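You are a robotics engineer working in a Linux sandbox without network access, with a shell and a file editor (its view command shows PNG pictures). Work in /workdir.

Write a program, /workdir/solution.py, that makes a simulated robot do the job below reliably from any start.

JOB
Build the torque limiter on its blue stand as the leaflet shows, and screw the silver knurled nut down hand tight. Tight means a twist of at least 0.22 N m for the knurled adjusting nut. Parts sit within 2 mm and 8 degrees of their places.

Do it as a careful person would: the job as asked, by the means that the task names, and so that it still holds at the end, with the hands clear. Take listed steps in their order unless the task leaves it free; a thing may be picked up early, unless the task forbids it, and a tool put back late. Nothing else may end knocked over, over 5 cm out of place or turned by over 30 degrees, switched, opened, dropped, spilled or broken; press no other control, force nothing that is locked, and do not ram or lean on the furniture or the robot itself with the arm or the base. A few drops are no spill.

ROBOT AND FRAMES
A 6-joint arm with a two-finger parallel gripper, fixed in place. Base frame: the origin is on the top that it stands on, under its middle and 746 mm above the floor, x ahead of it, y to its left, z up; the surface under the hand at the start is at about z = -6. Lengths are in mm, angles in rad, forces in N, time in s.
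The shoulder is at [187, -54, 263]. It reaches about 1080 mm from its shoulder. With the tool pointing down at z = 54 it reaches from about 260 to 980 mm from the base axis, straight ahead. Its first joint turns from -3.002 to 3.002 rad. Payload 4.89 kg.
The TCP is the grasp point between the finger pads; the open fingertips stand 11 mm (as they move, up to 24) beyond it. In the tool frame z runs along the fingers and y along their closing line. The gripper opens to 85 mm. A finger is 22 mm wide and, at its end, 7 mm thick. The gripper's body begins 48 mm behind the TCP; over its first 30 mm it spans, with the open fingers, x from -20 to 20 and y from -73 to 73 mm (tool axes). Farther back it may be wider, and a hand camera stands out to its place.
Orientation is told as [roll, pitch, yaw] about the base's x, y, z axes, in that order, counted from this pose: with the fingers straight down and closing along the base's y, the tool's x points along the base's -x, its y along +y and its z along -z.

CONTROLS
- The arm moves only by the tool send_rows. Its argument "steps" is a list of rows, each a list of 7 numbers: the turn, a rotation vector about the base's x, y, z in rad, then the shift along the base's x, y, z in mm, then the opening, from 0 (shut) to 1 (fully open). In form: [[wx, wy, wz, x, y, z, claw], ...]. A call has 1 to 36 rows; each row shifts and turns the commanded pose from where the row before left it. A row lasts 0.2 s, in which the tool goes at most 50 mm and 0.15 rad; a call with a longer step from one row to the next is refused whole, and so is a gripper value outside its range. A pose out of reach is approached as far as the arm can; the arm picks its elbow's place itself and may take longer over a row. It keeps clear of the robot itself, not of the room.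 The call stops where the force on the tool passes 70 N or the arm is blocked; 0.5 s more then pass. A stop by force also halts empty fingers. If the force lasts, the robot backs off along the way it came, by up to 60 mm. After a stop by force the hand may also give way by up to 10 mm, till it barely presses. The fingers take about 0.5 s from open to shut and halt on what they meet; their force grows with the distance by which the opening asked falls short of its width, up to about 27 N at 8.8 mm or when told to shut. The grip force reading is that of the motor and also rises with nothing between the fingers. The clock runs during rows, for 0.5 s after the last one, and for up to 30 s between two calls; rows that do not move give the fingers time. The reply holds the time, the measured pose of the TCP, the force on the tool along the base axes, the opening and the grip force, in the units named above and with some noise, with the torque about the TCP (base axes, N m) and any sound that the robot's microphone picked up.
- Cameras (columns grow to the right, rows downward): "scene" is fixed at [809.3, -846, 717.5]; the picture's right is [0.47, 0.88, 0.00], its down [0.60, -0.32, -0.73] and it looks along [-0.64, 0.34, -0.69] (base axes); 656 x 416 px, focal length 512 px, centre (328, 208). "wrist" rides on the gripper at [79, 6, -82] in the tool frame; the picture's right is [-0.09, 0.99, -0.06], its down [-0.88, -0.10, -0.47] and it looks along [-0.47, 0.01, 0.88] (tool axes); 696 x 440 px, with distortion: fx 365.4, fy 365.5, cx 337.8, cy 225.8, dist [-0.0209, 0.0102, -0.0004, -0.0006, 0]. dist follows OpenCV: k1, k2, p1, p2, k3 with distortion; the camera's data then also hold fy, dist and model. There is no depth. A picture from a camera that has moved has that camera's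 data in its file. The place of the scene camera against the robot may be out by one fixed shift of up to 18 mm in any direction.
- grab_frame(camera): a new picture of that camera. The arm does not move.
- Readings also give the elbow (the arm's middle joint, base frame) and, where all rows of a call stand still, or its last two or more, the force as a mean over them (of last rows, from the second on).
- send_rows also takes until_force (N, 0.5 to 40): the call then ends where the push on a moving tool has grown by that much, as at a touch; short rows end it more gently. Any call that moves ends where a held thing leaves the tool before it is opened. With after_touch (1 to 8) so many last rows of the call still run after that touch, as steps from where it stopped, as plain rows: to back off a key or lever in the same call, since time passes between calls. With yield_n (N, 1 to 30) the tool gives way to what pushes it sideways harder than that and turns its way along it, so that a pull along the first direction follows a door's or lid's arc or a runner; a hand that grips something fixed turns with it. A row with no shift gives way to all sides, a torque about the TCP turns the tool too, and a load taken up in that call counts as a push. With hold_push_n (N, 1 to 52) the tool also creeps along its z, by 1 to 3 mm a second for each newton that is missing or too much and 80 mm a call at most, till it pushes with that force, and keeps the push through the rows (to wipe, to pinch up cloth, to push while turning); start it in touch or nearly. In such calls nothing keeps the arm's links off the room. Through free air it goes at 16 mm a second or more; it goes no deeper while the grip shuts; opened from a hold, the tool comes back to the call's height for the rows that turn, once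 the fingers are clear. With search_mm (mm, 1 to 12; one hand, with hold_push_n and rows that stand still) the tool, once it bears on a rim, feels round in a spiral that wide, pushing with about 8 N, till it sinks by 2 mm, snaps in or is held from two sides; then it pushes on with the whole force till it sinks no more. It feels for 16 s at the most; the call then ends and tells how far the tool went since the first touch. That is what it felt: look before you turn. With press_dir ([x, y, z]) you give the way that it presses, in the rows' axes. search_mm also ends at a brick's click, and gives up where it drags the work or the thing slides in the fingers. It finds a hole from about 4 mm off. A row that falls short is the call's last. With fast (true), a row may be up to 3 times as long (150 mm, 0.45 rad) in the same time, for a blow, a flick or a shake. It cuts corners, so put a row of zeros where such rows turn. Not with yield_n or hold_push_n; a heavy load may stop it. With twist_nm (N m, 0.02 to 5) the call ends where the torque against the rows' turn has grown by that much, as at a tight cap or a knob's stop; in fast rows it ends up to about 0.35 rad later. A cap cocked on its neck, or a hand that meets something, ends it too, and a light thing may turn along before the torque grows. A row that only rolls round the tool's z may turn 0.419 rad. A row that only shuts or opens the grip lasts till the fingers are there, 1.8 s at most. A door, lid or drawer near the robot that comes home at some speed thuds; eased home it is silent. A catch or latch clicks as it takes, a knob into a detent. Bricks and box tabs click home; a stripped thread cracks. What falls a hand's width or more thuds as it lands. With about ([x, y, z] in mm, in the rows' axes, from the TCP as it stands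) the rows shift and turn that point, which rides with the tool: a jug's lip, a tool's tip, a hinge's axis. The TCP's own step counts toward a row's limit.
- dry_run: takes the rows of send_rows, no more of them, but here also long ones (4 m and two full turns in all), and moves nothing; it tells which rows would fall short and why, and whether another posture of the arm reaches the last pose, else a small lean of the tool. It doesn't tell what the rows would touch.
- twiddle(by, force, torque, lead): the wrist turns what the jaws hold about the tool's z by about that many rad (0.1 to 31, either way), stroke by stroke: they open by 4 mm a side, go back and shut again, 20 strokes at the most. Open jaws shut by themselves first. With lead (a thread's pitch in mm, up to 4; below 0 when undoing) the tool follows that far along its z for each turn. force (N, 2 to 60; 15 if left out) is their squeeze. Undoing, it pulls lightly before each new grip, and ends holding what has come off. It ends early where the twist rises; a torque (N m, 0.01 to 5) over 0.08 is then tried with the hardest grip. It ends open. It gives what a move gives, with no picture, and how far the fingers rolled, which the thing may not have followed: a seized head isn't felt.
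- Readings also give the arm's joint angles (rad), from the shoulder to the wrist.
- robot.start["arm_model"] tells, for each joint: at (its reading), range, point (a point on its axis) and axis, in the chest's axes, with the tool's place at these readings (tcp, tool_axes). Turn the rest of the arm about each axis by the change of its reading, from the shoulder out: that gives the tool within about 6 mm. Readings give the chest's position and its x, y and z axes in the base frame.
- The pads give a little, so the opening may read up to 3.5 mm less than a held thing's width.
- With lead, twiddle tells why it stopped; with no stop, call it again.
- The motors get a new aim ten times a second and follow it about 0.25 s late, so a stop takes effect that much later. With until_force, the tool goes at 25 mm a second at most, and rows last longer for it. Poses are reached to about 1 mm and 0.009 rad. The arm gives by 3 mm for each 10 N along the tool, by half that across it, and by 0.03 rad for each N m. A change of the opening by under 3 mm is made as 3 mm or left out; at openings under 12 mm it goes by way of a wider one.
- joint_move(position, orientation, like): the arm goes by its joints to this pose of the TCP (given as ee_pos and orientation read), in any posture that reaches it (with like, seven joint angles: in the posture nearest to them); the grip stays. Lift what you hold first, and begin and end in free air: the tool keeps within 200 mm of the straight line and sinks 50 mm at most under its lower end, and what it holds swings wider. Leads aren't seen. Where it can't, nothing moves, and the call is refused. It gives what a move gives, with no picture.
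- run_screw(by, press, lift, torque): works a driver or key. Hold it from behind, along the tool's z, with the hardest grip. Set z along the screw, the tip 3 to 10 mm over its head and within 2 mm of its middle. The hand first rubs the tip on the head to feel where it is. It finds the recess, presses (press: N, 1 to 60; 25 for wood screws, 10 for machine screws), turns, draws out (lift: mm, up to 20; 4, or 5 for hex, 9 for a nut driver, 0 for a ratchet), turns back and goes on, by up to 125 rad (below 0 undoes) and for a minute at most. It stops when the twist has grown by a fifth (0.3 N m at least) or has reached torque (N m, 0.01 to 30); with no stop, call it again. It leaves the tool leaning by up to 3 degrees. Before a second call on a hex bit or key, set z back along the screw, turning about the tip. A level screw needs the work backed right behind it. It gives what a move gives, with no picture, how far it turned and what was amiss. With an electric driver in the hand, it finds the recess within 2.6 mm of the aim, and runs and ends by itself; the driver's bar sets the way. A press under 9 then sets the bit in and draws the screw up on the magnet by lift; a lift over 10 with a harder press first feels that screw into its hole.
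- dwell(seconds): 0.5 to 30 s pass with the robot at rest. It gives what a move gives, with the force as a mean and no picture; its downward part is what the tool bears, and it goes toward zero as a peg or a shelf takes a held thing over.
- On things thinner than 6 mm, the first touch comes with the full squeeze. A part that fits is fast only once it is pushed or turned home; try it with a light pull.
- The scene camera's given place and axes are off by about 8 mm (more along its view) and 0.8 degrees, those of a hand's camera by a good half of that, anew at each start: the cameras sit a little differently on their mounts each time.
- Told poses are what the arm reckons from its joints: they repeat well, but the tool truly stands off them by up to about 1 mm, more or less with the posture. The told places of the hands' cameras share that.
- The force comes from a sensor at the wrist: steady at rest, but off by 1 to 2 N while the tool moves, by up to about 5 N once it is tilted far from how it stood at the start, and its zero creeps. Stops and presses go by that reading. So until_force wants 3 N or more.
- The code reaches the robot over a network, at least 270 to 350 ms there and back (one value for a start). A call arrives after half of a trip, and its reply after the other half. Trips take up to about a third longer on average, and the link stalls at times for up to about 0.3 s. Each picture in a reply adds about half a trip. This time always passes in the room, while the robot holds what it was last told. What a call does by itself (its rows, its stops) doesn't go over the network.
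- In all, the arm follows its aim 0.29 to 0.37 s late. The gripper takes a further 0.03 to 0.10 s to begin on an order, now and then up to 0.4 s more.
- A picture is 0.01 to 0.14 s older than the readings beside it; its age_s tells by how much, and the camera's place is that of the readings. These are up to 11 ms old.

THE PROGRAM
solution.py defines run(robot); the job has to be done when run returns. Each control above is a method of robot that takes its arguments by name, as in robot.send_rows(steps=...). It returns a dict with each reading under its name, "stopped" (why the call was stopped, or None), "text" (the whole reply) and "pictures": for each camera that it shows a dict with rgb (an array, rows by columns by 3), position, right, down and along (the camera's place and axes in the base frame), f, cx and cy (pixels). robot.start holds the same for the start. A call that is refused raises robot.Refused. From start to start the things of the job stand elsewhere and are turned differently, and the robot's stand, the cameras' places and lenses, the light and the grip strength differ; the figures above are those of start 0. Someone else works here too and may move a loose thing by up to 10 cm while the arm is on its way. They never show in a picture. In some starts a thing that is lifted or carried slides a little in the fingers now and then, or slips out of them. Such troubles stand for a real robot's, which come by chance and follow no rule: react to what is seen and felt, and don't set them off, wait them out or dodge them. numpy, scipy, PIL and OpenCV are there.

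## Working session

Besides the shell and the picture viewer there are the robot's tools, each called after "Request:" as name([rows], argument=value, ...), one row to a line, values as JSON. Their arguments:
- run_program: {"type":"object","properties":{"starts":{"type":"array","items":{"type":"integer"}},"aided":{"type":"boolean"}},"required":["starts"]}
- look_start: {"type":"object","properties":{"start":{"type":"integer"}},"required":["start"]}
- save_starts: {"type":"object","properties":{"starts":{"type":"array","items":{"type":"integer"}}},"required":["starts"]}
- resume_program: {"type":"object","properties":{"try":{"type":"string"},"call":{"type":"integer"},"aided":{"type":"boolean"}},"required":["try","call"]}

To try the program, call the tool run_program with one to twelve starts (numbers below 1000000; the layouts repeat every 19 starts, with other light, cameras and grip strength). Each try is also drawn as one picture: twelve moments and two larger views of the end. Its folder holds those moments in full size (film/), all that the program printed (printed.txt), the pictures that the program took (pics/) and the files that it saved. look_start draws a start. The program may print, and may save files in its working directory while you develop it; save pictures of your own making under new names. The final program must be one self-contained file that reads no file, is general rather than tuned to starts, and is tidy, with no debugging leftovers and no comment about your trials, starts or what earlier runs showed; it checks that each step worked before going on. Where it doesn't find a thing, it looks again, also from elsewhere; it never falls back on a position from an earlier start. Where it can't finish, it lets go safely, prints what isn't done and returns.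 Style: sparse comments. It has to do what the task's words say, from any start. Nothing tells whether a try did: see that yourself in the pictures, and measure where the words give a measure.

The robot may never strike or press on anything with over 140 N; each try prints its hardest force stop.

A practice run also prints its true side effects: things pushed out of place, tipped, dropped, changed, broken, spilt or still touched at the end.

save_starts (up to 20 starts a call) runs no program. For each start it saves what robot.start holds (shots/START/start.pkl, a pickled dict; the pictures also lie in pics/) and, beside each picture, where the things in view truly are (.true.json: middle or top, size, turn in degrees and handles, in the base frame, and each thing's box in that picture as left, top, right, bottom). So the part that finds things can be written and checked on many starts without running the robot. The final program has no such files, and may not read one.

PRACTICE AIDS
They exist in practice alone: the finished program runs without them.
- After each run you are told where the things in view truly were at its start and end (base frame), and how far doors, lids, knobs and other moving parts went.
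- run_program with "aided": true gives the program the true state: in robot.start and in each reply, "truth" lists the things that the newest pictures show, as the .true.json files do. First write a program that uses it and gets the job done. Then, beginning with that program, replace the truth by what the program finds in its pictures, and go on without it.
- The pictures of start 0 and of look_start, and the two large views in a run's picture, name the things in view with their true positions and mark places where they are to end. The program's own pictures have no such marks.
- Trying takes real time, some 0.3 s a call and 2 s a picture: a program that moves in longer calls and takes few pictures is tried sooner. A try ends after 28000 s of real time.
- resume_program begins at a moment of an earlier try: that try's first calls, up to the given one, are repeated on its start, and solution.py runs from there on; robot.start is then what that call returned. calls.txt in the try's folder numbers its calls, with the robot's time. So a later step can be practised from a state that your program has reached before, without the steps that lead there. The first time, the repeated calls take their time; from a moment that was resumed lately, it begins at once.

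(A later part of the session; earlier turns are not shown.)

View /workdir/dev/sc0.png

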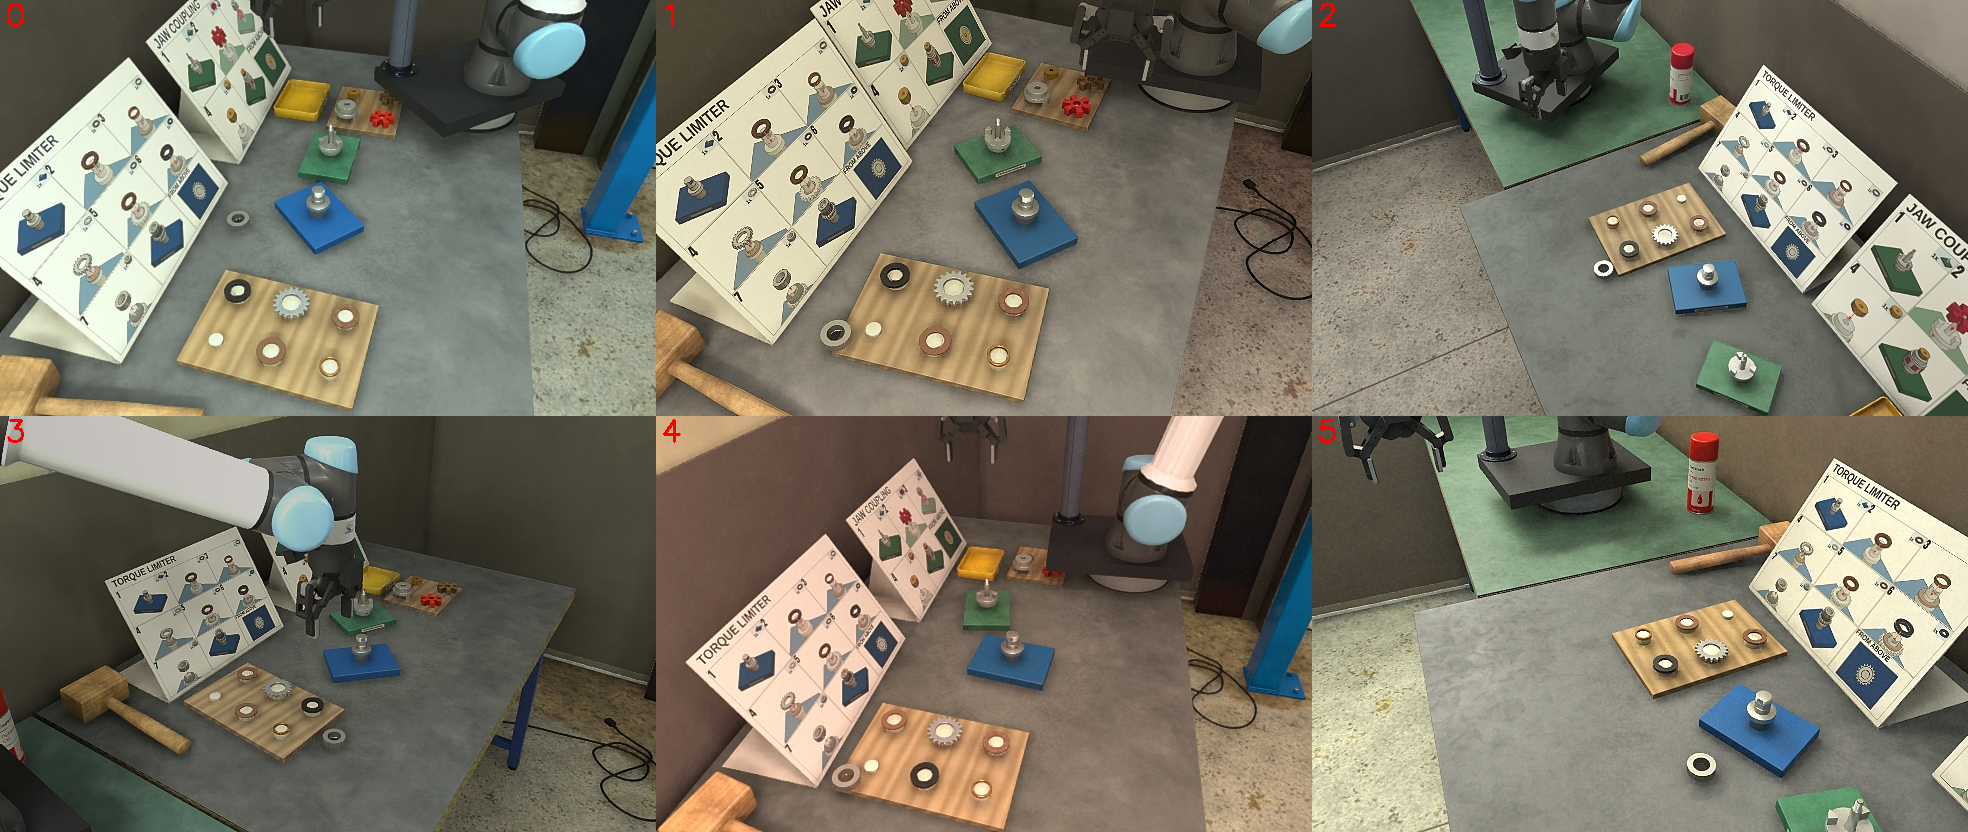

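View /workdir/dev/sc1.png

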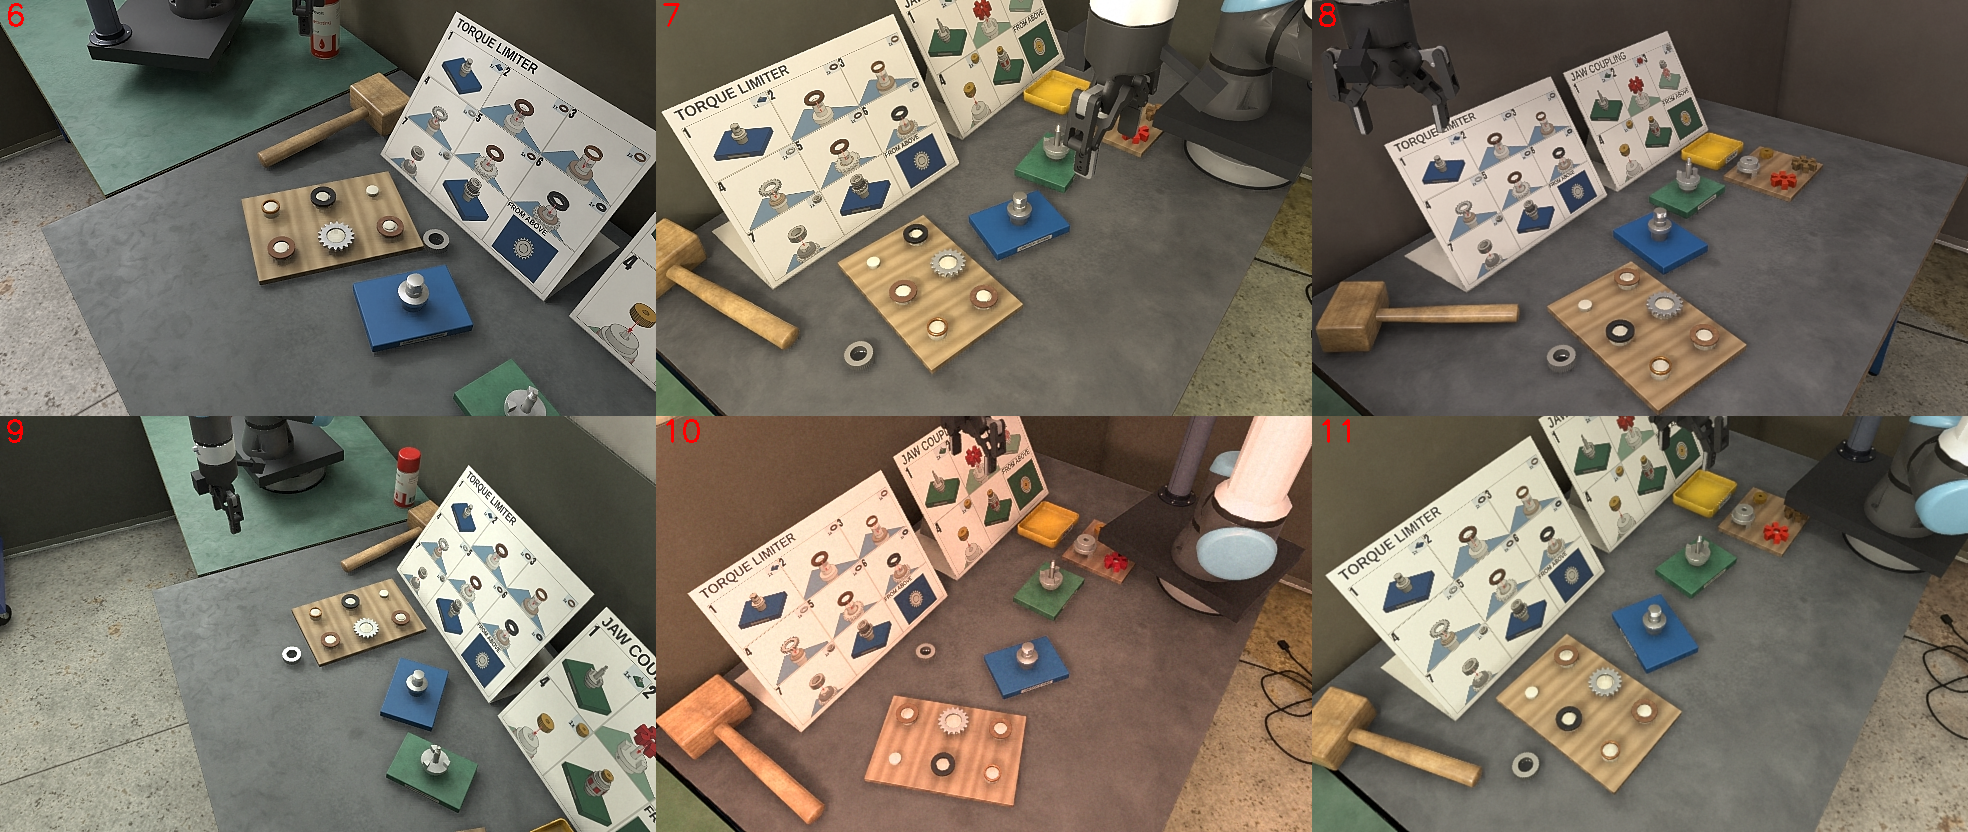

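View /workdir/dev/sc2.png

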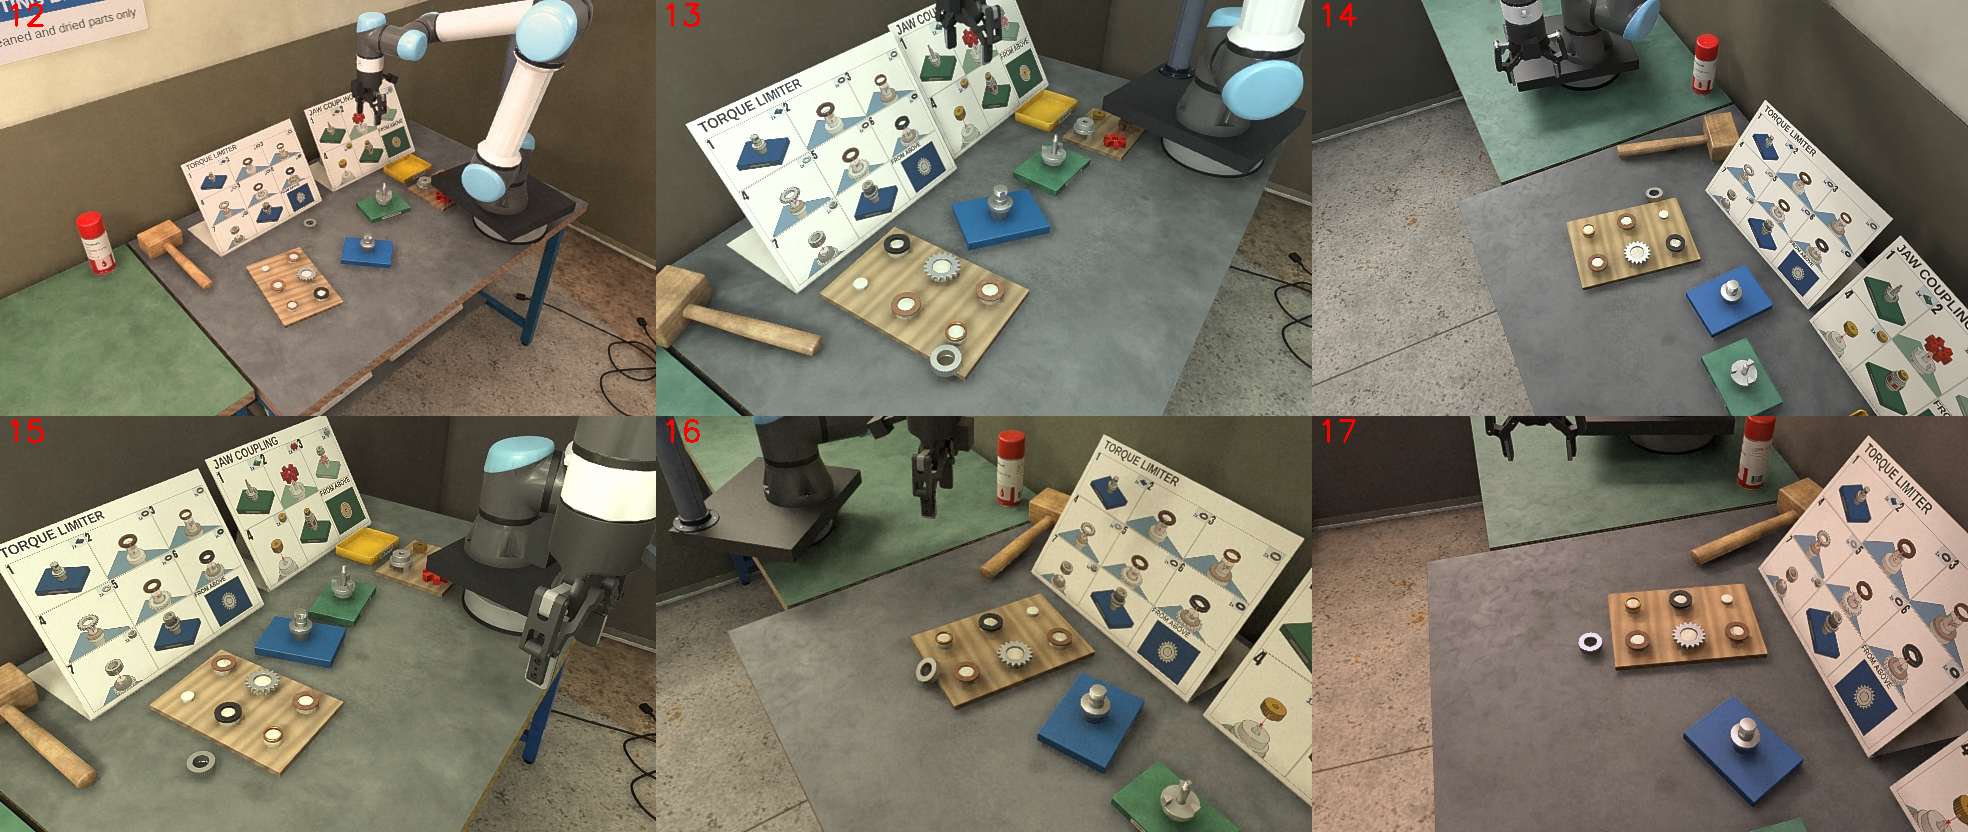

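```bash
cd /workdir && cat > dev/base.py <<'E'
import numpy as np, cv2, pickle
from scipy.spatial.transform import Rotation as Rot
R0 = np.diag([-1., 1., -1.])
def tool_R(r): return Rot.from_euler('xyz', r['orientation']).as_matrix() @ R0
def down(yaw): return Rot.from_euler('z', yaw).as_matrix() @ R0
class Arm:
    def __init__(s, robot):
        s.r = robot; s.last = robot.start; s.claw = 1.0
        w = robot.start['pictures']['wrist']; R = tool_R(s.last)
        s.cam_p = R.T @ (w['position'] - np.array(s.last['ee_pos']))
        s.cam_R = R.T @ np.array([w['right'], w['down'], w['along']]).T
        s.n = 0
    @property
    def p(s): return np.array(s.last['ee_pos'], float)
    @property
    def R(s): return tool_R(s.last)
    def send(s, rows, **k):
        for i in range(0, len(rows), 36):
            s.last = s.r.send_rows(steps=[[float(x) for x in r] for r in rows[i:i+36]], **k)
            if s.last['stopped']: print('STOP', s.last['stopped']); break
        return s.last
    def goto(s, p, R=None, claw=None, v=40, w=0.14, settle=1, **k):
        if claw is not None: s.claw = claw
        d = np.array(p, float) - s.p
        rv = Rot.from_matrix(R @ s.R.T).as_rotvec() if R is not None else np.zeros(3)
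        n = int(max(1, np.ceil(np.linalg.norm(d)/v), np.ceil(np.linalg.norm(rv)/w)))
        return s.send([[*(rv/n), *(d/n), s.claw]]*n + [[0]*6+[s.claw]]*settle, **k)
    def view(s, target, dist, az, tilt):
        """camera looks along azimuth az, tilt from the vertical"""
        base = np.arccos(s.cam_R[2, 2])
        R = Rot.from_euler('z', az).as_matrix() @ Rot.from_euler('y', -(tilt-base)).as_matrix() @ R0
        c = np.array(target, float) - dist * (R @ s.cam_R[:, 2])
        return c - R @ s.cam_p, R
    def snap(s, name, cam='wrist'):
        r = s.r.grab_frame(camera=cam)
        pic = r['pictures'][cam]
        pickle.dump(dict(pic=pic, last={k: v for k, v in s.last.items() if k != 'pictures'}, truth=r.get('truth')), open(f'{s.n:02d}_{name}.pkl', 'wb')); s.n += 1
        return r
def show(r, tag=''):
    print(tag, {k: r[k] for k in ('t','ee_pos','orientation','ft_force','wrist_torque','opening','grasp_force','stopped') if k in r})
def T(r, name): return [t for t in r['truth'] if t['name'] == name]
E
cat dev/base.py > solution.py; cat >> solution.py <<'E'
def run(robot):
    a = Arm(robot)
    print(type(robot.start['truth']), str(robot.start['truth'])[:600])
    c = np.array([82,-859,128.]); az = np.radians(47-180)
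    side = np.array([np.cos(np.radians(137)), np.sin(np.radians(137)), 0])
    p, R = a.view(c+[0,0,-20], 330, az, np.radians(55)); r = a.goto(p, R); print(r['text'], r.keys(), r['pictures'].keys()); r=a.snap('leaf'); print(r['text'], r.keys())
    up = np.array([np.cos(az)*np.sin(.6), np.sin(az)*np.sin(.6), np.cos(.6)])
    for u in (50,-70):
      for sx in (-110, 110):
        p, R = a.view(c+side*sx+up*(u-25), 200, az, np.radians(50)); show(a.goto(p, R)); a.snap('leaf')
    a.goto([200,-600,250], down(az))
    hub = np.array([174,-526,50.])
    for z in (az, az+np.pi/2, az+np.pi):
        p, R = a.view(hub, 190, z, np.radians(28)); show(a.goto(p, R)); a.snap('hub')
    p, R = a.view(hub, 170, z, np.radians(65)); a.goto(a.p+[0,0,50]); a.goto(p+[0,0,50], R); show(a.goto(p, R)); a.snap('hubside')
    a.goto(a.p+[0,0,100])
    for q in ([406,-602,20],[471,-666,21],[343,-666,21],[279,-733,21],[110,-666,5]):
        p, R = a.view(q, 150, az, np.radians(28)); a.goto([p[0],p[1],160], R); show(a.goto(p, R)); a.snap('part'); a.goto([p[0],p[1],160], R)
E
```

```text
(no output)
```

Request:
run_program(starts=[0], aided=true)

```text
start 0: the program ran to its end; ended at 72 s after 42 calls; force stops 0; side effects: none; picture: runs/002_start0/film.png
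truly, at the start (base frame, mm): limiter stand middle [174.0, -526.0, 34.0], turned -176.0 degrees; friction lining middle [406.0, -602.0, 20.0], turned -40.0 degrees; bronze centre bush middle [471.0, -666.0, 21.0], turned -32.0 degrees; plate sprocket middle [343.0, -666.0, 21.0], turned -45.0 degrees; friction lining middle [406.0, -730.0, 20.0], turned 155.0 degrees; pressure plate middle [279.0, -733.0, 21.0], turned -32.0 degrees; knurled adjusting nut middle [110.0, -666.0, 2.0], turned 91.0 degrees; coupling stand middle [24.0, -415.0, 43.0], turned 138.0 degrees; upper coupling hub middle [-92.0, -307.0, 24.0], turned 138.0 degrees; coupling leaflet middle [-284.0, -528.0, 128.0], turned 139.0 degrees; new spider middle [-34.0, -243.0, 14.0], turned 138.0 degrees; scrap tray middle [-208.0, -366.0, 7.0], turned 138.0 degrees; parts board middle [-97.0, -244.0, 4.0], turned 138.0 degrees; cracked spider middle [-101.0, -172.0, 14.0], turned 138.0 degrees; limiter leaflet middle [82.0, -859.0, 128.0], turned 137.0 degrees
truly, at the end (base frame, mm): limiter stand middle [174.0, -526.0, 34.0], turned -176.0 degrees; friction lining middle [406.0, -602.0, 20.0], turned -40.0 degrees; bronze centre bush middle [471.0, -666.0, 21.0], turned -32.0 degrees; plate sprocket middle [343.0, -666.0, 21.0], turned -45.0 degrees; friction lining middle [406.0, -730.0, 20.0], turned 155.0 degrees; pressure plate middle [279.0, -733.0, 21.0], turned -32.0 degrees; knurled adjusting nut middle [110.0, -666.0, 2.0], turned 91.0 degrees; limiter leaflet middle [82.0, -859.0, 128.0], turned 137.0 degrees; coupling stand middle [24.0, -415.0, 43.0], turned 138.0 degrees; parts board middle [375.0, -698.0, 7.0], turned 135.0 degrees; coupling leaflet middle [-284.0, -528.0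, 128.0], turned 139.0 degrees; upper coupling hub middle [-92.0, -307.0, 24.0], turned 138.0 degrees
'stopped': None}
 {'t': 10.2, 'ee_pos': [19.2, -753.0, 231.5], 'orientation': [-0.005, -0.381, -2.319], 'ft_force': [-0.2, -0.8, -0.5], 'wrist_torque': [0.08, -0.03, 0.0], 'opening': 85.0, 'grasp_force': 0.1, 'stopped': None}
 {'t': 13.4, 'ee_pos': [226.4, -854.0, 131.2], 'orientation': [0.0, -0.384, -2.314], 'ft_force': [-0.3, -0.8, -0.7], 'wrist_torque': [0.06, -0.02, 0.01], 'opening': 85.0, 'grasp_force': 0.1, 'stopped': None}
 {'t': 16.3, 'ee_pos': [64.7, -702.7, 133.0], 'orientation': [0.002, -0.384, -2.323], 'ft_force': [-0.3, -0.6, -0.6], 'wrist_torque': [0.05, -0.04, 0.01], 'opening': 85.0, 'grasp_force': 0.1, 'stopped': None}
 {'t': 21.2, 'ee_pos': [174.3, -513.5, 135.4], 'orientation': [0.002, -0.003, -2.323], 'ft_force': [-0.1, -0.6, 0.3], 'wrist_torque': [0.08, -0.04, 0.0], 'opening': 85.0, 'grasp_force': 0.0, 'stopped': None}
 {'t': 25.3, 'ee_pos': [161.6, -525.5, 136.9], 'orientation': [-0.002, 0.001, -0.754], 'ft_force': [0.5, 0.4, -0.3], 'wrist_torque': [-0.04, 0.07, 0.01], 'opening': 85.0, 'grasp_force': 0.0, 'stopped': None}
 {'t': 29.5, 'ee_pos': [173.5, -539.3, 135.7], 'orientation': [0.0, 0.0, 0.826], 'ft_force': [-0.5, -0.1, 0.0], 'wrist_torque': [0.0, -0.06, 0.01], 'opening': 85.0, 'grasp_force': 0.1, 'stopped': None}
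 {'t': 35.4, 'ee_pos': [151.4, -561.9, 103.9], 'orientation': [0.007, -0.649, 0.815], 'ft_force': [0.6, 0.6, 0.7], 'wrist_torque': [-0.08, 0.12, -0.03], 'opening': 85.0, 'grasp_force': 0.0, 'stopped': None}
 {'t': 45.3, 'ee_pos': [393.7, -604.0, 71.0], 'orientation': [-0.002, -0.002, -2.318], 'ft_force': [-0.3, 0.2, 0.0], 'wrist_torque': [-0.02, -0.05, -0.01], 'opening': 85.0, 'grasp_force': 0.1, 'stopped': None}
 {'t': 51.3, 'ee_pos': [459.0, -667.8, 71.8], 'orientation': [-0.004, 0.0, -2.326], 'ft_force': [-0.2, -0.3, 0.1], 'wrist_torque': [0.02, -0.02, 0.0], 'opening': 85.0, 'grasp_force': 0.0, 'stopped': None}
 {'t': 57.5, 'ee_pos': [331.1, -667.8, 71.6], 'orientation': [-0.003, 0.0, -2.326], 'ft_force': [-0.2, -0.3, -0.3], 'wrist_torque': [0.03, -0.01, -0.01], 'opening': 85.0, 'grasp_force': 0.0, 'stopped': None}
 {'t': 63.4, 'ee_pos': [266.9, -734.3, 71.8], 'orientation': [0.007, 0.004, -2.316], 'ft_force': [-0.2, -0.4, 0.0], 'wrist_torque': [0.03, -0.03, 0.0], 'opening': 85.0, 'grasp_force': 0.1, 'stopped': None}
 {'t': 69.8, 'ee_pos': [97.8, -667.5, 55.4], 'orientation': [0.0, -0.007, -2.316], 'ft_force': [-0.1, 0.0, 0.1], 'wrist_torque': [0.0, -0.01, 0.01], 'opening': 85.0, 'grasp_force': 0.0, 'stopped': None}
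```

```bash
cd /workdir && ls runs/002_start0 runs/002_start0/pics; head -c 3500 runs/002_start0/printed.txt; head -5 runs/002_start0/calls.txt | cut -c1-300
```

```text
runs/002_start0:
00_leaf.pkl
01_leaf.pkl
02_leaf.pkl
03_leaf.pkl
04_leaf.pkl
05_hub.pkl
06_hub.pkl
07_hub.pkl
08_hubside.pkl
09_part.pkl
10_part.pkl
11_part.pkl
12_part.pkl
13_part.pkl
calls.txt
film
film.png
pics
printed.txt
solution.py

runs/002_start0/pics:
000_scene.json
000_scene.png
000_wrist.json
000_wrist.png
002_wrist.json
002_wrist.png
005_wrist.json
005_wrist.png
007_wrist.json
007_wrist.png
010_wrist.json
010_wrist.png
012_wrist.json
012_wrist.png
016_wrist.json
016_wrist.png
019_wrist.json
019_wrist.png
021_wrist.json
021_wrist.png
026_wrist.json
026_wrist.png
032_wrist.json
032_wrist.png
037_wrist.json
037_wrist.png
042_wrist.json
042_wrist.png
047_wrist.json
047_wrist.png
052_wrist.json
052_wrist.png
<class 'list'> [{'name': 'limiter stand', 'centre': [174.0, -526.0, 34.0], 'size': [151.0, 111.0, 80.0], 'yaw': -176.0, 'tilt': 0, 'foot_top_z': [-6.0, 74.0]}, {'name': 'friction lining', 'centre': [406.0, -602.0, 20.0], 'size': [44.0, 44.0, 4.0], 'yaw': -40.0, 'tilt': 0, 'foot_top_z': [18.0, 22.0]}, {'name': 'bronze centre bush', 'centre': [471.0, -666.0, 21.0], 'size': [31.0, 31.0, 6.0], 'yaw': -32.0, 'tilt': 0, 'foot_top_z': [18.0, 24.0]}, {'name': 'plate sprocket', 'centre': [343.0, -666.0, 21.0], 'size': [60.0, 59.0, 6.0], 'yaw': -45.0, 'tilt': 0, 'foot_top_z': [18.0, 24.0]}, {'name': 'friction lining',
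t: 4.5
ee_pos: [185.9, -733.4, 261.4]
orientation: [0.005, -0.477, -2.323]
ft_force: [-0.9, -0.8, -0.5]
wrist_torque: [0.04, -0.11, 0.05]
opening: 85.0
grasp_force: 0.1
joint angles: [-1.47, 0.559, 0.0, 1.487, 2.377, 1.92, 0.794]
elbow: [90.0, -222.8, 623.0]
joints allow a turn about the tool's z of: [2.269, -3.84]
chest position: [0.2, -0.2, 263.0]
chest axes: [[1.0, 0.0, 0.0], [0.0, 1.0, 0.0], [0.0, 0.0, 1.0]] dict_keys(['stopped', 'text', 't', 'ee_pos', 'orientation', 'ft_force', 'wrist_torque', 'opening', 'grasp_force', 'joint angles', 'elbow', "joints allow a turn about the tool's z of", 'chest position', 'chest axes', 'truth', 'pictures']) dict_keys([])
taken dict_keys(['stopped', 'text', 'taken', 'truth', 'pictures'])
 {'t': 7.3, 'ee_pos': [179.3, -903.6, 231.4], 'orientation': [0.0, -0.384, -2.325], 'ft_force': [-0.4, -0.7, -0.5], 'wrist_torque': [0.04, -0.03, 0.02], 'opening': 85.0, 'grasp_force': 0.0, 'stopped': None}
 {'t': 10.2, 'ee_pos': [19.2, -753.0, 231.5], 'orientation': [-0.005, -0.381, -2.319], 'ft_force': [-0.2, -0.8, -0.5], 'wrist_torque': [0.08, -0.03, 0.0], 'opening': 85.0, 'grasp_force': 0.1, 'stopped': None}
 {'t': 13.4, 'ee_pos': [226.4, -854.0, 131.2], 'orientation': [0.0, -0.384, -2.314], 'ft_force': [-0.3, -0.8, -0.7], 'wrist_torque': [0.06, -0.02, 0.01], 'opening': 85.0, 'grasp_force': 0.1, 'stopped': None}
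 {'t': 16.3, 'ee_pos': [64.7, -702.7, 133.0], 'orientation': [0.002, -0.384, -2.323], 'ft_force': [-0.3, -0.6, -0.6], 'wrist_torque': [0.05, -0.04, 0.01], 'opening': 85.0, 'grasp_force': 0.1, 'stopped': None}
 {'t': 21.2, 'ee_pos': [174.3, -513.5, 135.4], 'orientation': [0.002, -0.003, -2.323], 'ft_force': [-0.1, -0.6, 0.3], 'wrist_torque': [0.08, -0.04, 0.0], 'opening': 85.0, 'grasp_force': 0.0, 'stopped': None}
 {'t': 25.3, 'ee_pos': [161.6, -525.5, 136.9], 'orientation': [-0.002, 0.001, -0.754], 'ft_force': [0.5, 0.4, -0.3], 'wrist_torque': [-0.04, 0.07, 0.01], 'opening': 85.0, 'grasp_force': 0.0, 'stopped': None}
 {'t': 29.5, 'ee_pos': [173.5, -539.3, 135.7], 'orientation': [0.0, 0.0, 0.826], 'ft_force': [-0.5, -0.1, 0.0], 'wrist_torque': [0.0, -0.06, 0.01], 'opening': 85.0, 'grasp_force': 0.1, 'stopped': None}
 {'t': 35.4, 'ee_pos': [151.4, -561.9, 103.9], 'orientation': [0.007, -0.649, 0.815], 'ft_force': [0.6, 0.6, 0.7], 'wrist_torque': [-0.08, 0.12, -0.03], 'opening': 85.0, 'grasp_force': 0.0, 'stopped': None}
 {'t': 45.3, 'ee_pos': [393.7, -604.0, 71.0], 'orientation': [-0.002, -0.002, -2.318], 'ft_force': [-0.3, 0.2, 0.0], 'wrist_torque': [-0.02, -0.05, -0.01], 'opening': 85.0, 'grasp_force': 0.1, 'stopped': None}
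 {'t': 51.3, 'ee_pos': [459.0, -667.8, 71.8], 'orientation': [-0.004, 0.0, -2.326], 'ft_force': [-0.2, -0.3, 0.1], 'wrist_torque': [0.02, -0.02, 0.0], 'opening': 85.0, 'grasp_force': 0.0, 'stopped': None}
 {'t': 57.5, 'ee_pos': [331.1, -667.8, 71.6], 'orientation': [-0.003, 0.0, -1 4.5 s send_rows
2 4.8 s grab_frame
3 7.3 s send_rows
4 7.7 s grab_frame
5 10.2 s send_rows
```

```bash
cd /workdir && cat > dev/mont.py <<'E'
import sys, pickle, cv2, numpy as np
# usage: mont.py out cols scale crop(x0,y0,x1,y1|-) files...
out,cols,sc,crop=sys.argv[1],int(sys.argv[2]),float(sys.argv[3]),sys.argv[4]
ims=[]
for f in sys.argv[5:]:
    a=pickle.load(open(f,'rb'))['pic']['rgb'][:,:,::-1] if f.endswith('pkl') else cv2.imread(f)
    if crop!='-':
        x0,y0,x1,y1=map(int,crop.split(',')); a=a[y0:y1,x0:x1]
    a=cv2.resize(a,None,fx=sc,fy=sc,interpolation=cv2.INTER_CUBIC if sc>1 else cv2.INTER_AREA)
    if ims: a=cv2.resize(a,ims[0].shape[1::-1])
    p=f.split('/'); cv2.putText(a,(p[1][4:]+' ' if len(p)>2 else '')+p[-1][:-4],(3,13),0,.45,(0,255,255),1); ims.append(a)
while len(ims)%cols: ims.append(ims[0]*0)
cv2.imwrite(out,np.vstack([np.hstack(ims[i:i+cols]) for i in range(0,len(ims),cols)]))
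E
python3 dev/mont.py dev/m.png 2 1.3 - runs/002_start0/0[1-4]*.pkl;  python3 dev/mont.py dev/m2.png 3 2.6 218,116,458,336 runs/002_start0/0[5-9]*.pkl runs/002_start0/1*.pkl
```

```text
(no output)
```

View /workdir/dev/m.png

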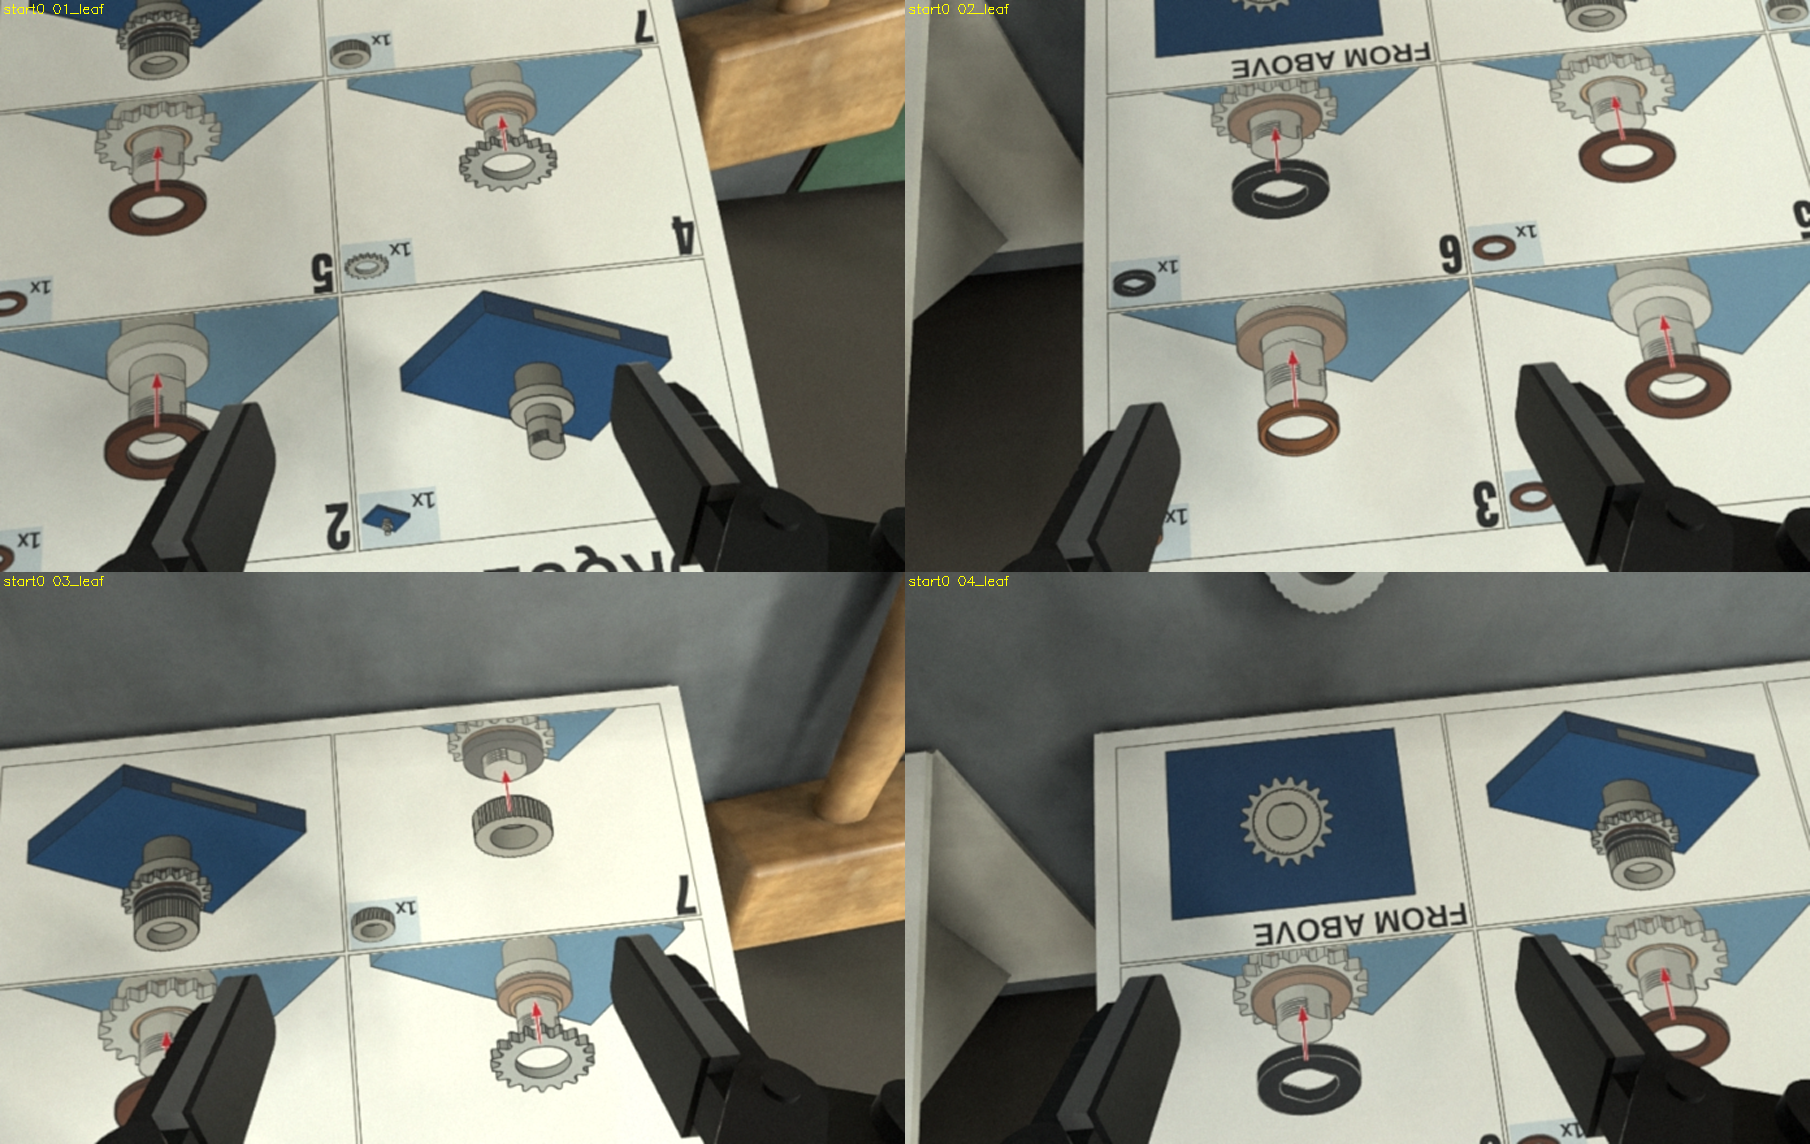

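View /workdir/dev/m2.png

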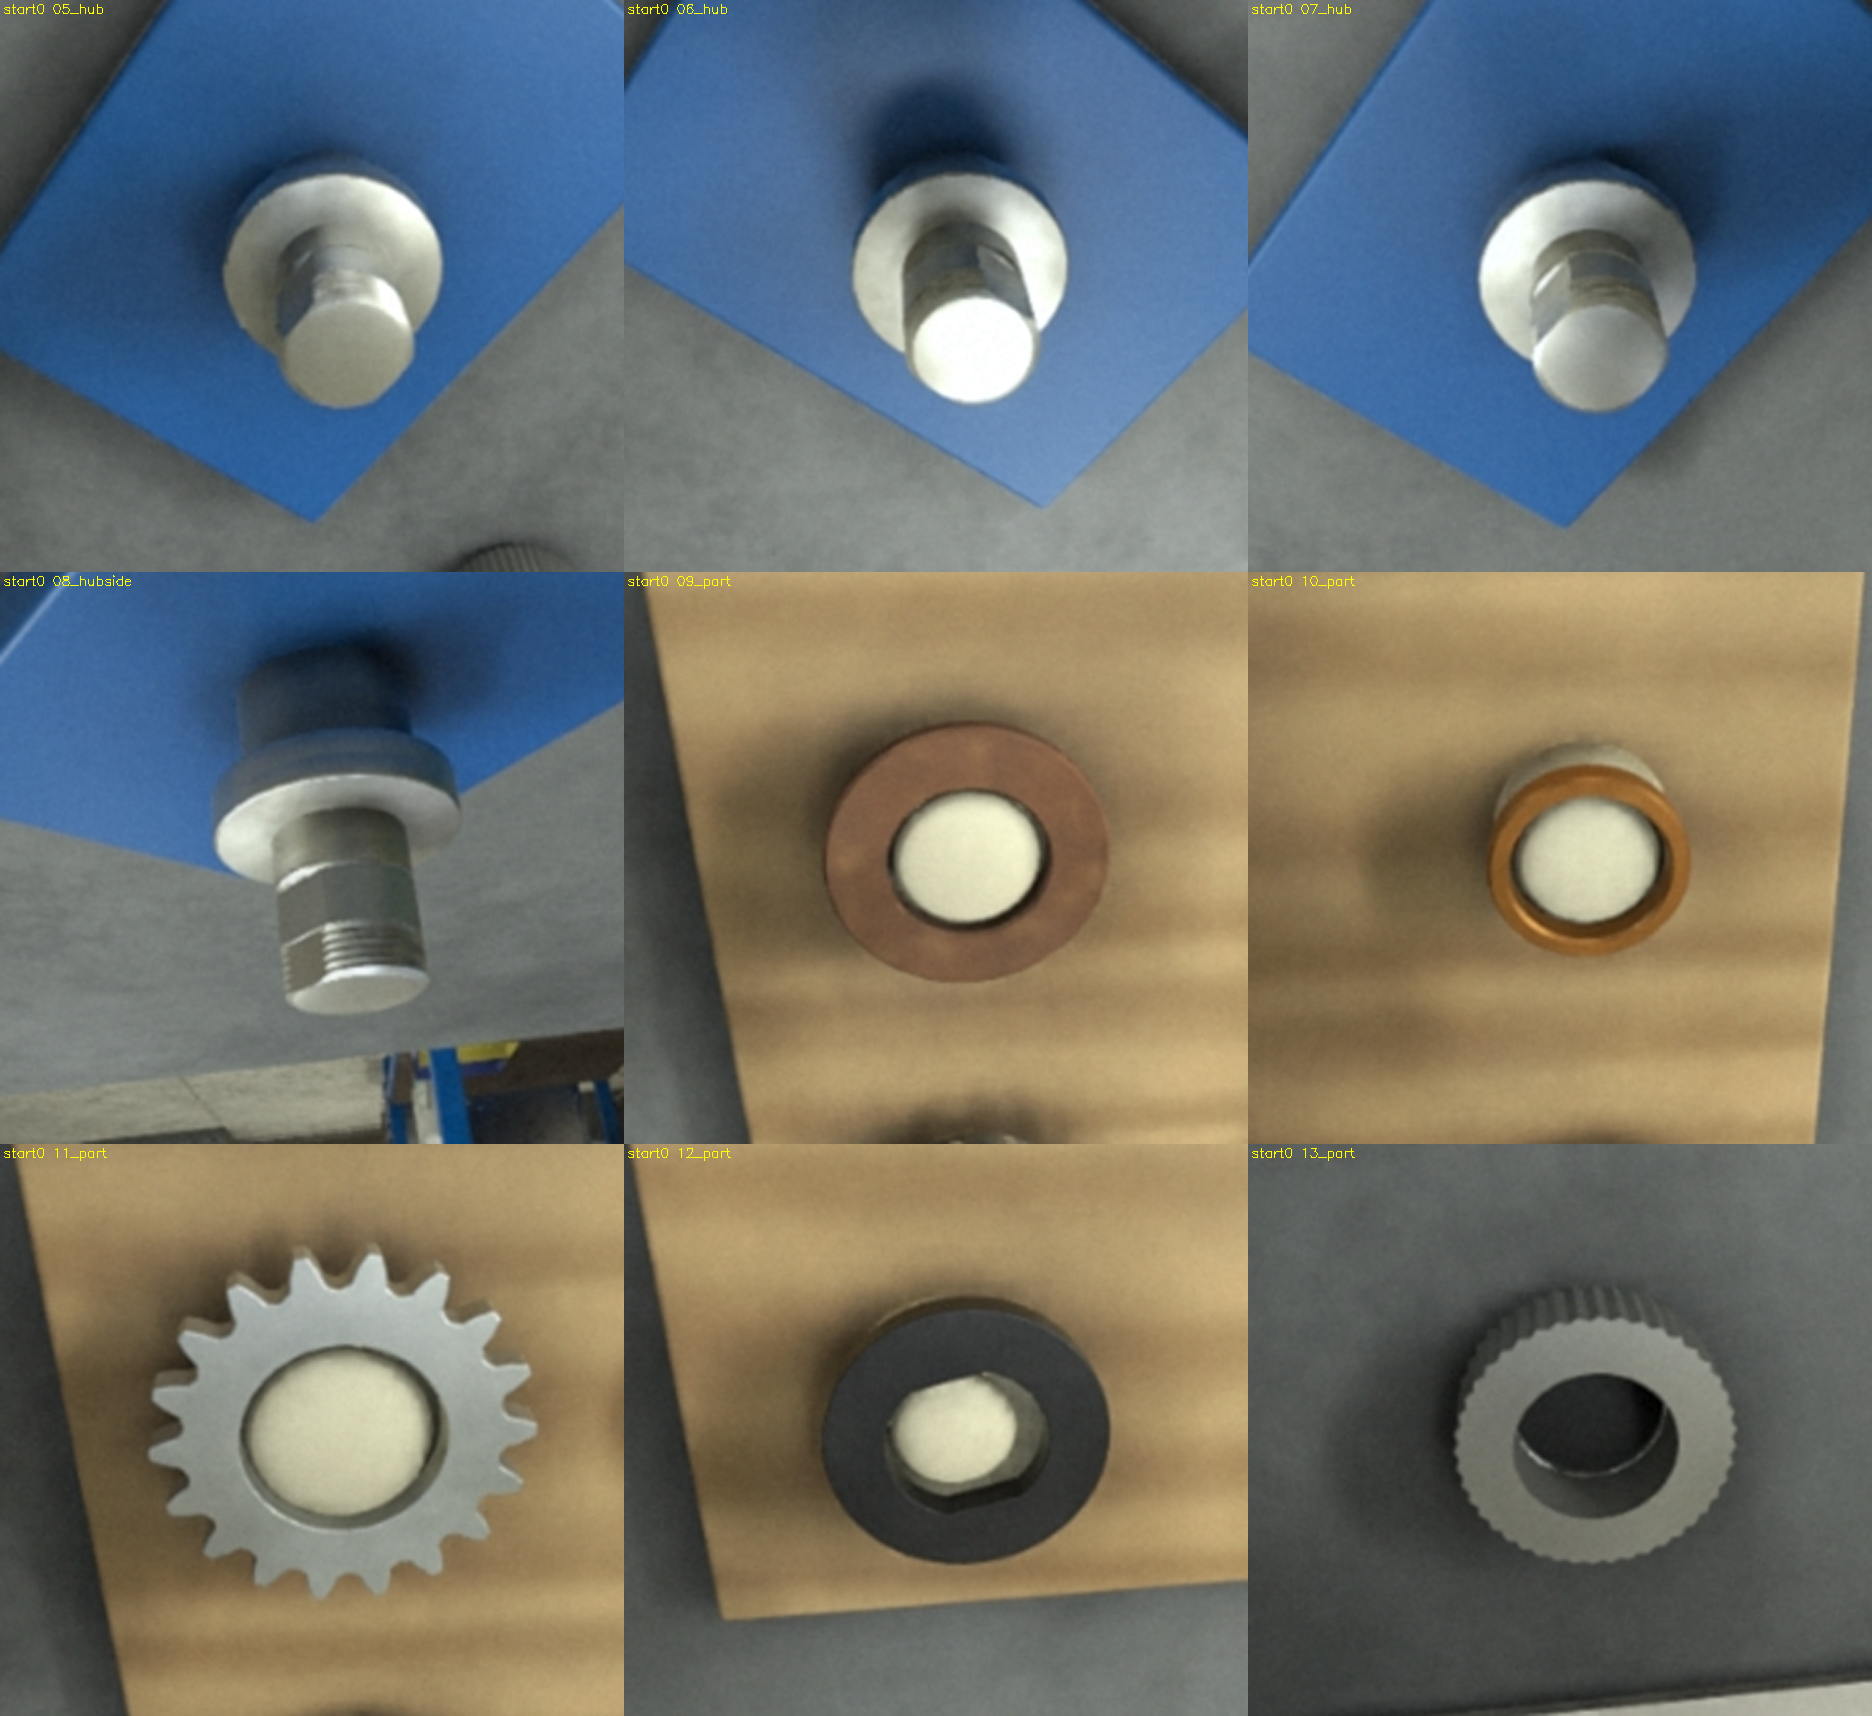

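```bash
cd /workdir && cat dev/base.py > solution.py; cat >> solution.py <<'E'
def run(robot):
    a = Arm(robot)
    def s(tag, r): print(tag, r['t'], r['ee_pos'], r['orientation'], r['ft_force'], r['opening'], r['grasp_force'], r['stopped'])
    s('go', a.goto([330,-480,120], down(-1.0)))
    for i in range(3): s('zero', a.send([[0]*6+[1]]))
    s('dwell', robot.dwell(seconds=1))
    for d in (.2,.2,.2,.2,-.2,-.2,-.2,-.2,.5,.5,-.5,-.5,2,-2,10,-10,10,-10):
        s(f'x{d}', a.send([[0,0,0,d,0,0,1]]))
    for d in (.003,.003,-.003,-.003):
        s(f'rx{d}', a.send([[d,0,0,0,0,0,1]]))
    for d in (-5,-5,-5,-5,-20,-20):
        s(f'z{d}', a.send([[0,0,0,0,0,d,1]]))
    for o in (85,70,60,52,44,31,0):
        a.goto([330,-480,28], down(-1.0), claw=o/85, settle=3)
        r = a.send([[0,0,0,0,0,-1,a.claw]]*30, until_force=4); s(f'touch{o}', r)
        if o==85: print(r['text'])
        s(' rest', a.send([[0]*6+[a.claw]]*3))
        s(' up1', a.send([[0,0,0,0,0,.5,a.claw]]+[[0]*6+[a.claw]]*3))
        a.goto([330,-480,28], down(-1.0))
E
```

```text
(no output)
```

Request:
run_program(starts=[0], aided=true)

```text
start 0: the program ran to its end; ended at 121 s after 68 calls; force stops 0; side effects: none; picture: runs/003_start0/film.png
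truly, at the start (base frame, mm): limiter stand middle [174.0, -526.0, 34.0], turned -176.0 degrees; friction lining middle [406.0, -602.0, 20.0], turned -40.0 degrees; bronze centre bush middle [471.0, -666.0, 21.0], turned -32.0 degrees; plate sprocket middle [343.0, -666.0, 21.0], turned -45.0 degrees; friction lining middle [406.0, -730.0, 20.0], turned 155.0 degrees; pressure plate middle [279.0, -733.0, 21.0], turned -32.0 degrees; knurled adjusting nut middle [110.0, -666.0, 2.0], turned 91.0 degrees; coupling stand middle [24.0, -415.0, 43.0], turned 138.0 degrees; upper coupling hub middle [-92.0, -307.0, 24.0], turned 138.0 degrees; coupling leaflet middle [-284.0, -528.0, 128.0], turned 139.0 degrees; new spider middle [-34.0, -243.0, 14.0], turned 138.0 degrees; scrap tray middle [-208.0, -366.0, 7.0], turned 138.0 degrees; parts board middle [-97.0, -244.0, 4.0], turned 138.0 degrees; cracked spider middle [-101.0, -172.0, 14.0], turned 138.0 degrees; limiter leaflet middle [82.0, -859.0, 128.0], turned 137.0 degrees
truly, at the end (base frame, mm): limiter stand middle [174.0, -526.0, 34.0], turned -176.0 degrees; friction lining middle [406.0, -602.0, 20.0], turned -40.0 degrees; bronze centre bush middle [471.0, -666.0, 21.0], turned -32.0 degrees; plate sprocket middle [343.0, -666.0, 21.0], turned -45.0 degrees; friction lining middle [406.0, -730.0, 20.0], turned 155.0 degrees; pressure plate middle [279.0, -733.0, 21.0], turned -32.0 degrees; knurled adjusting nut middle [110.0, -666.0, 2.0], turned 91.0 degrees; parts board middle [375.0, -698.0, 7.0], turned 135.0 degrees; coupling stand middle [24.0, -415.0, 43.0], turned 138.0 degrees; new spider middle [-34.0, -243.0, 14.0], turned 138.0 degrees; limiter leaflet middle [82.0, -859.0, 128.0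], turned 137.0 degrees
hanged by as much as was asked; the commanded pose now lies on the row's line, as far along as the tool got
 rest 75.1 [329.4, -480.1, 12.1] [0.0, -0.002, -1.0] [-0.2, 0.2, 0.3] 60.5 0.0 None
 up1 76.9 [329.4, -480.1, 12.1] [0.0, -0.002, -1.0] [-0.5, -0.1, 0.4] 60.5 0.5 None
STOP stopped in row 17: the force on the tool changed by as much as was asked; the commanded pose now lies on the row's line, as far along as the tool got
touch52 84.4 [329.3, -479.8, 13.7] [0.0, -0.004, -1.0] [-0.3, 0.0, 0.2] 52.3 0.2 stopped in row 17: the force on the tool changed by as much as was asked; the commanded pose now lies on the row's line, as far along as the tool got
 rest 86.0 [329.3, -479.8, 13.7] [0.0, -0.004, -1.0] [-0.3, 0.1, 0.0] 52.3 0.3 None
 up1 87.8 [329.3, -479.8, 13.7] [0.0, -0.004, -1.0] [-0.1, -0.1, 0.0] 52.3 0.0 None
STOP stopped in row 16: the force on the tool changed by as much as was asked; the commanded pose now lies on the row's line, as far along as the tool got
touch44 95.1 [330.6, -479.7, 15.3] [0.007, 0.0, -1.0] [-0.6, 0.0, 0.9] 44.5 0.4 stopped in row 16: the force on the tool changed by as much as was asked; the commanded pose now lies on the row's line, as far along as the tool got
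 rest 96.8 [330.6, -479.7, 15.4] [0.007, 0.0, -1.0] [-0.5, 0.1, 0.8] 44.5 0.0 None
 up1 98.6 [330.6, -479.7, 15.4] [0.007, 0.0, -1.0] [-0.3, 0.0, 0.5] 44.5 0.1 None
STOP stopped in row 14: the force on the tool changed by as much as was asked; the commanded pose now lies on the row's line, as far along as the tool got
touch31 105.5 [329.8, -480.0, 16.8] [0.0, -0.005, -1.0] [-0.3, -0.6, 0.6] 31.2 0.1 stopped in row 14: the force on the tool changed by as much as was asked; the commanded pose now lies on the row's line, as far along as the tool got
 rest 107.1 [329.8, -480.0, 16.8] [0.0, -0.005, -1.0] [-0.2, -0.2, 0.3] 31.2 0.0 None
 up1 108.9 [329.8, -480.0, 16.8] [0.0, -0.005, -1.0] [0.0, -0.2, 0.2] 31.2 0.0 None
STOP stopped in row 13: the force on the tool changed by as much as was asked; the commanded pose now lies on the row's line, as far along as the tool got
touch0 115.8 [330.0, -480.3, 17.2] [-0.001, -0.005, -1.0] [0.2, 0.4, 0.4] 0.0 20.1 stopped in row 13: the force on the tool changed by as much as was asked; the commanded pose now lies on the row's line, as far along as the tool got
 rest 117.5 [330.0, -480.3, 17.2] [-0.001, -0.005, -1.0] [0.0, 0.3, 0.2] 0.0 20.1 None
 up1 119.3 [330.0, -480.3, 17.2] [-0.001, -0.005, -1.0] [-0.1, 0.4, 0.1] 0.0 19.9 None
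```

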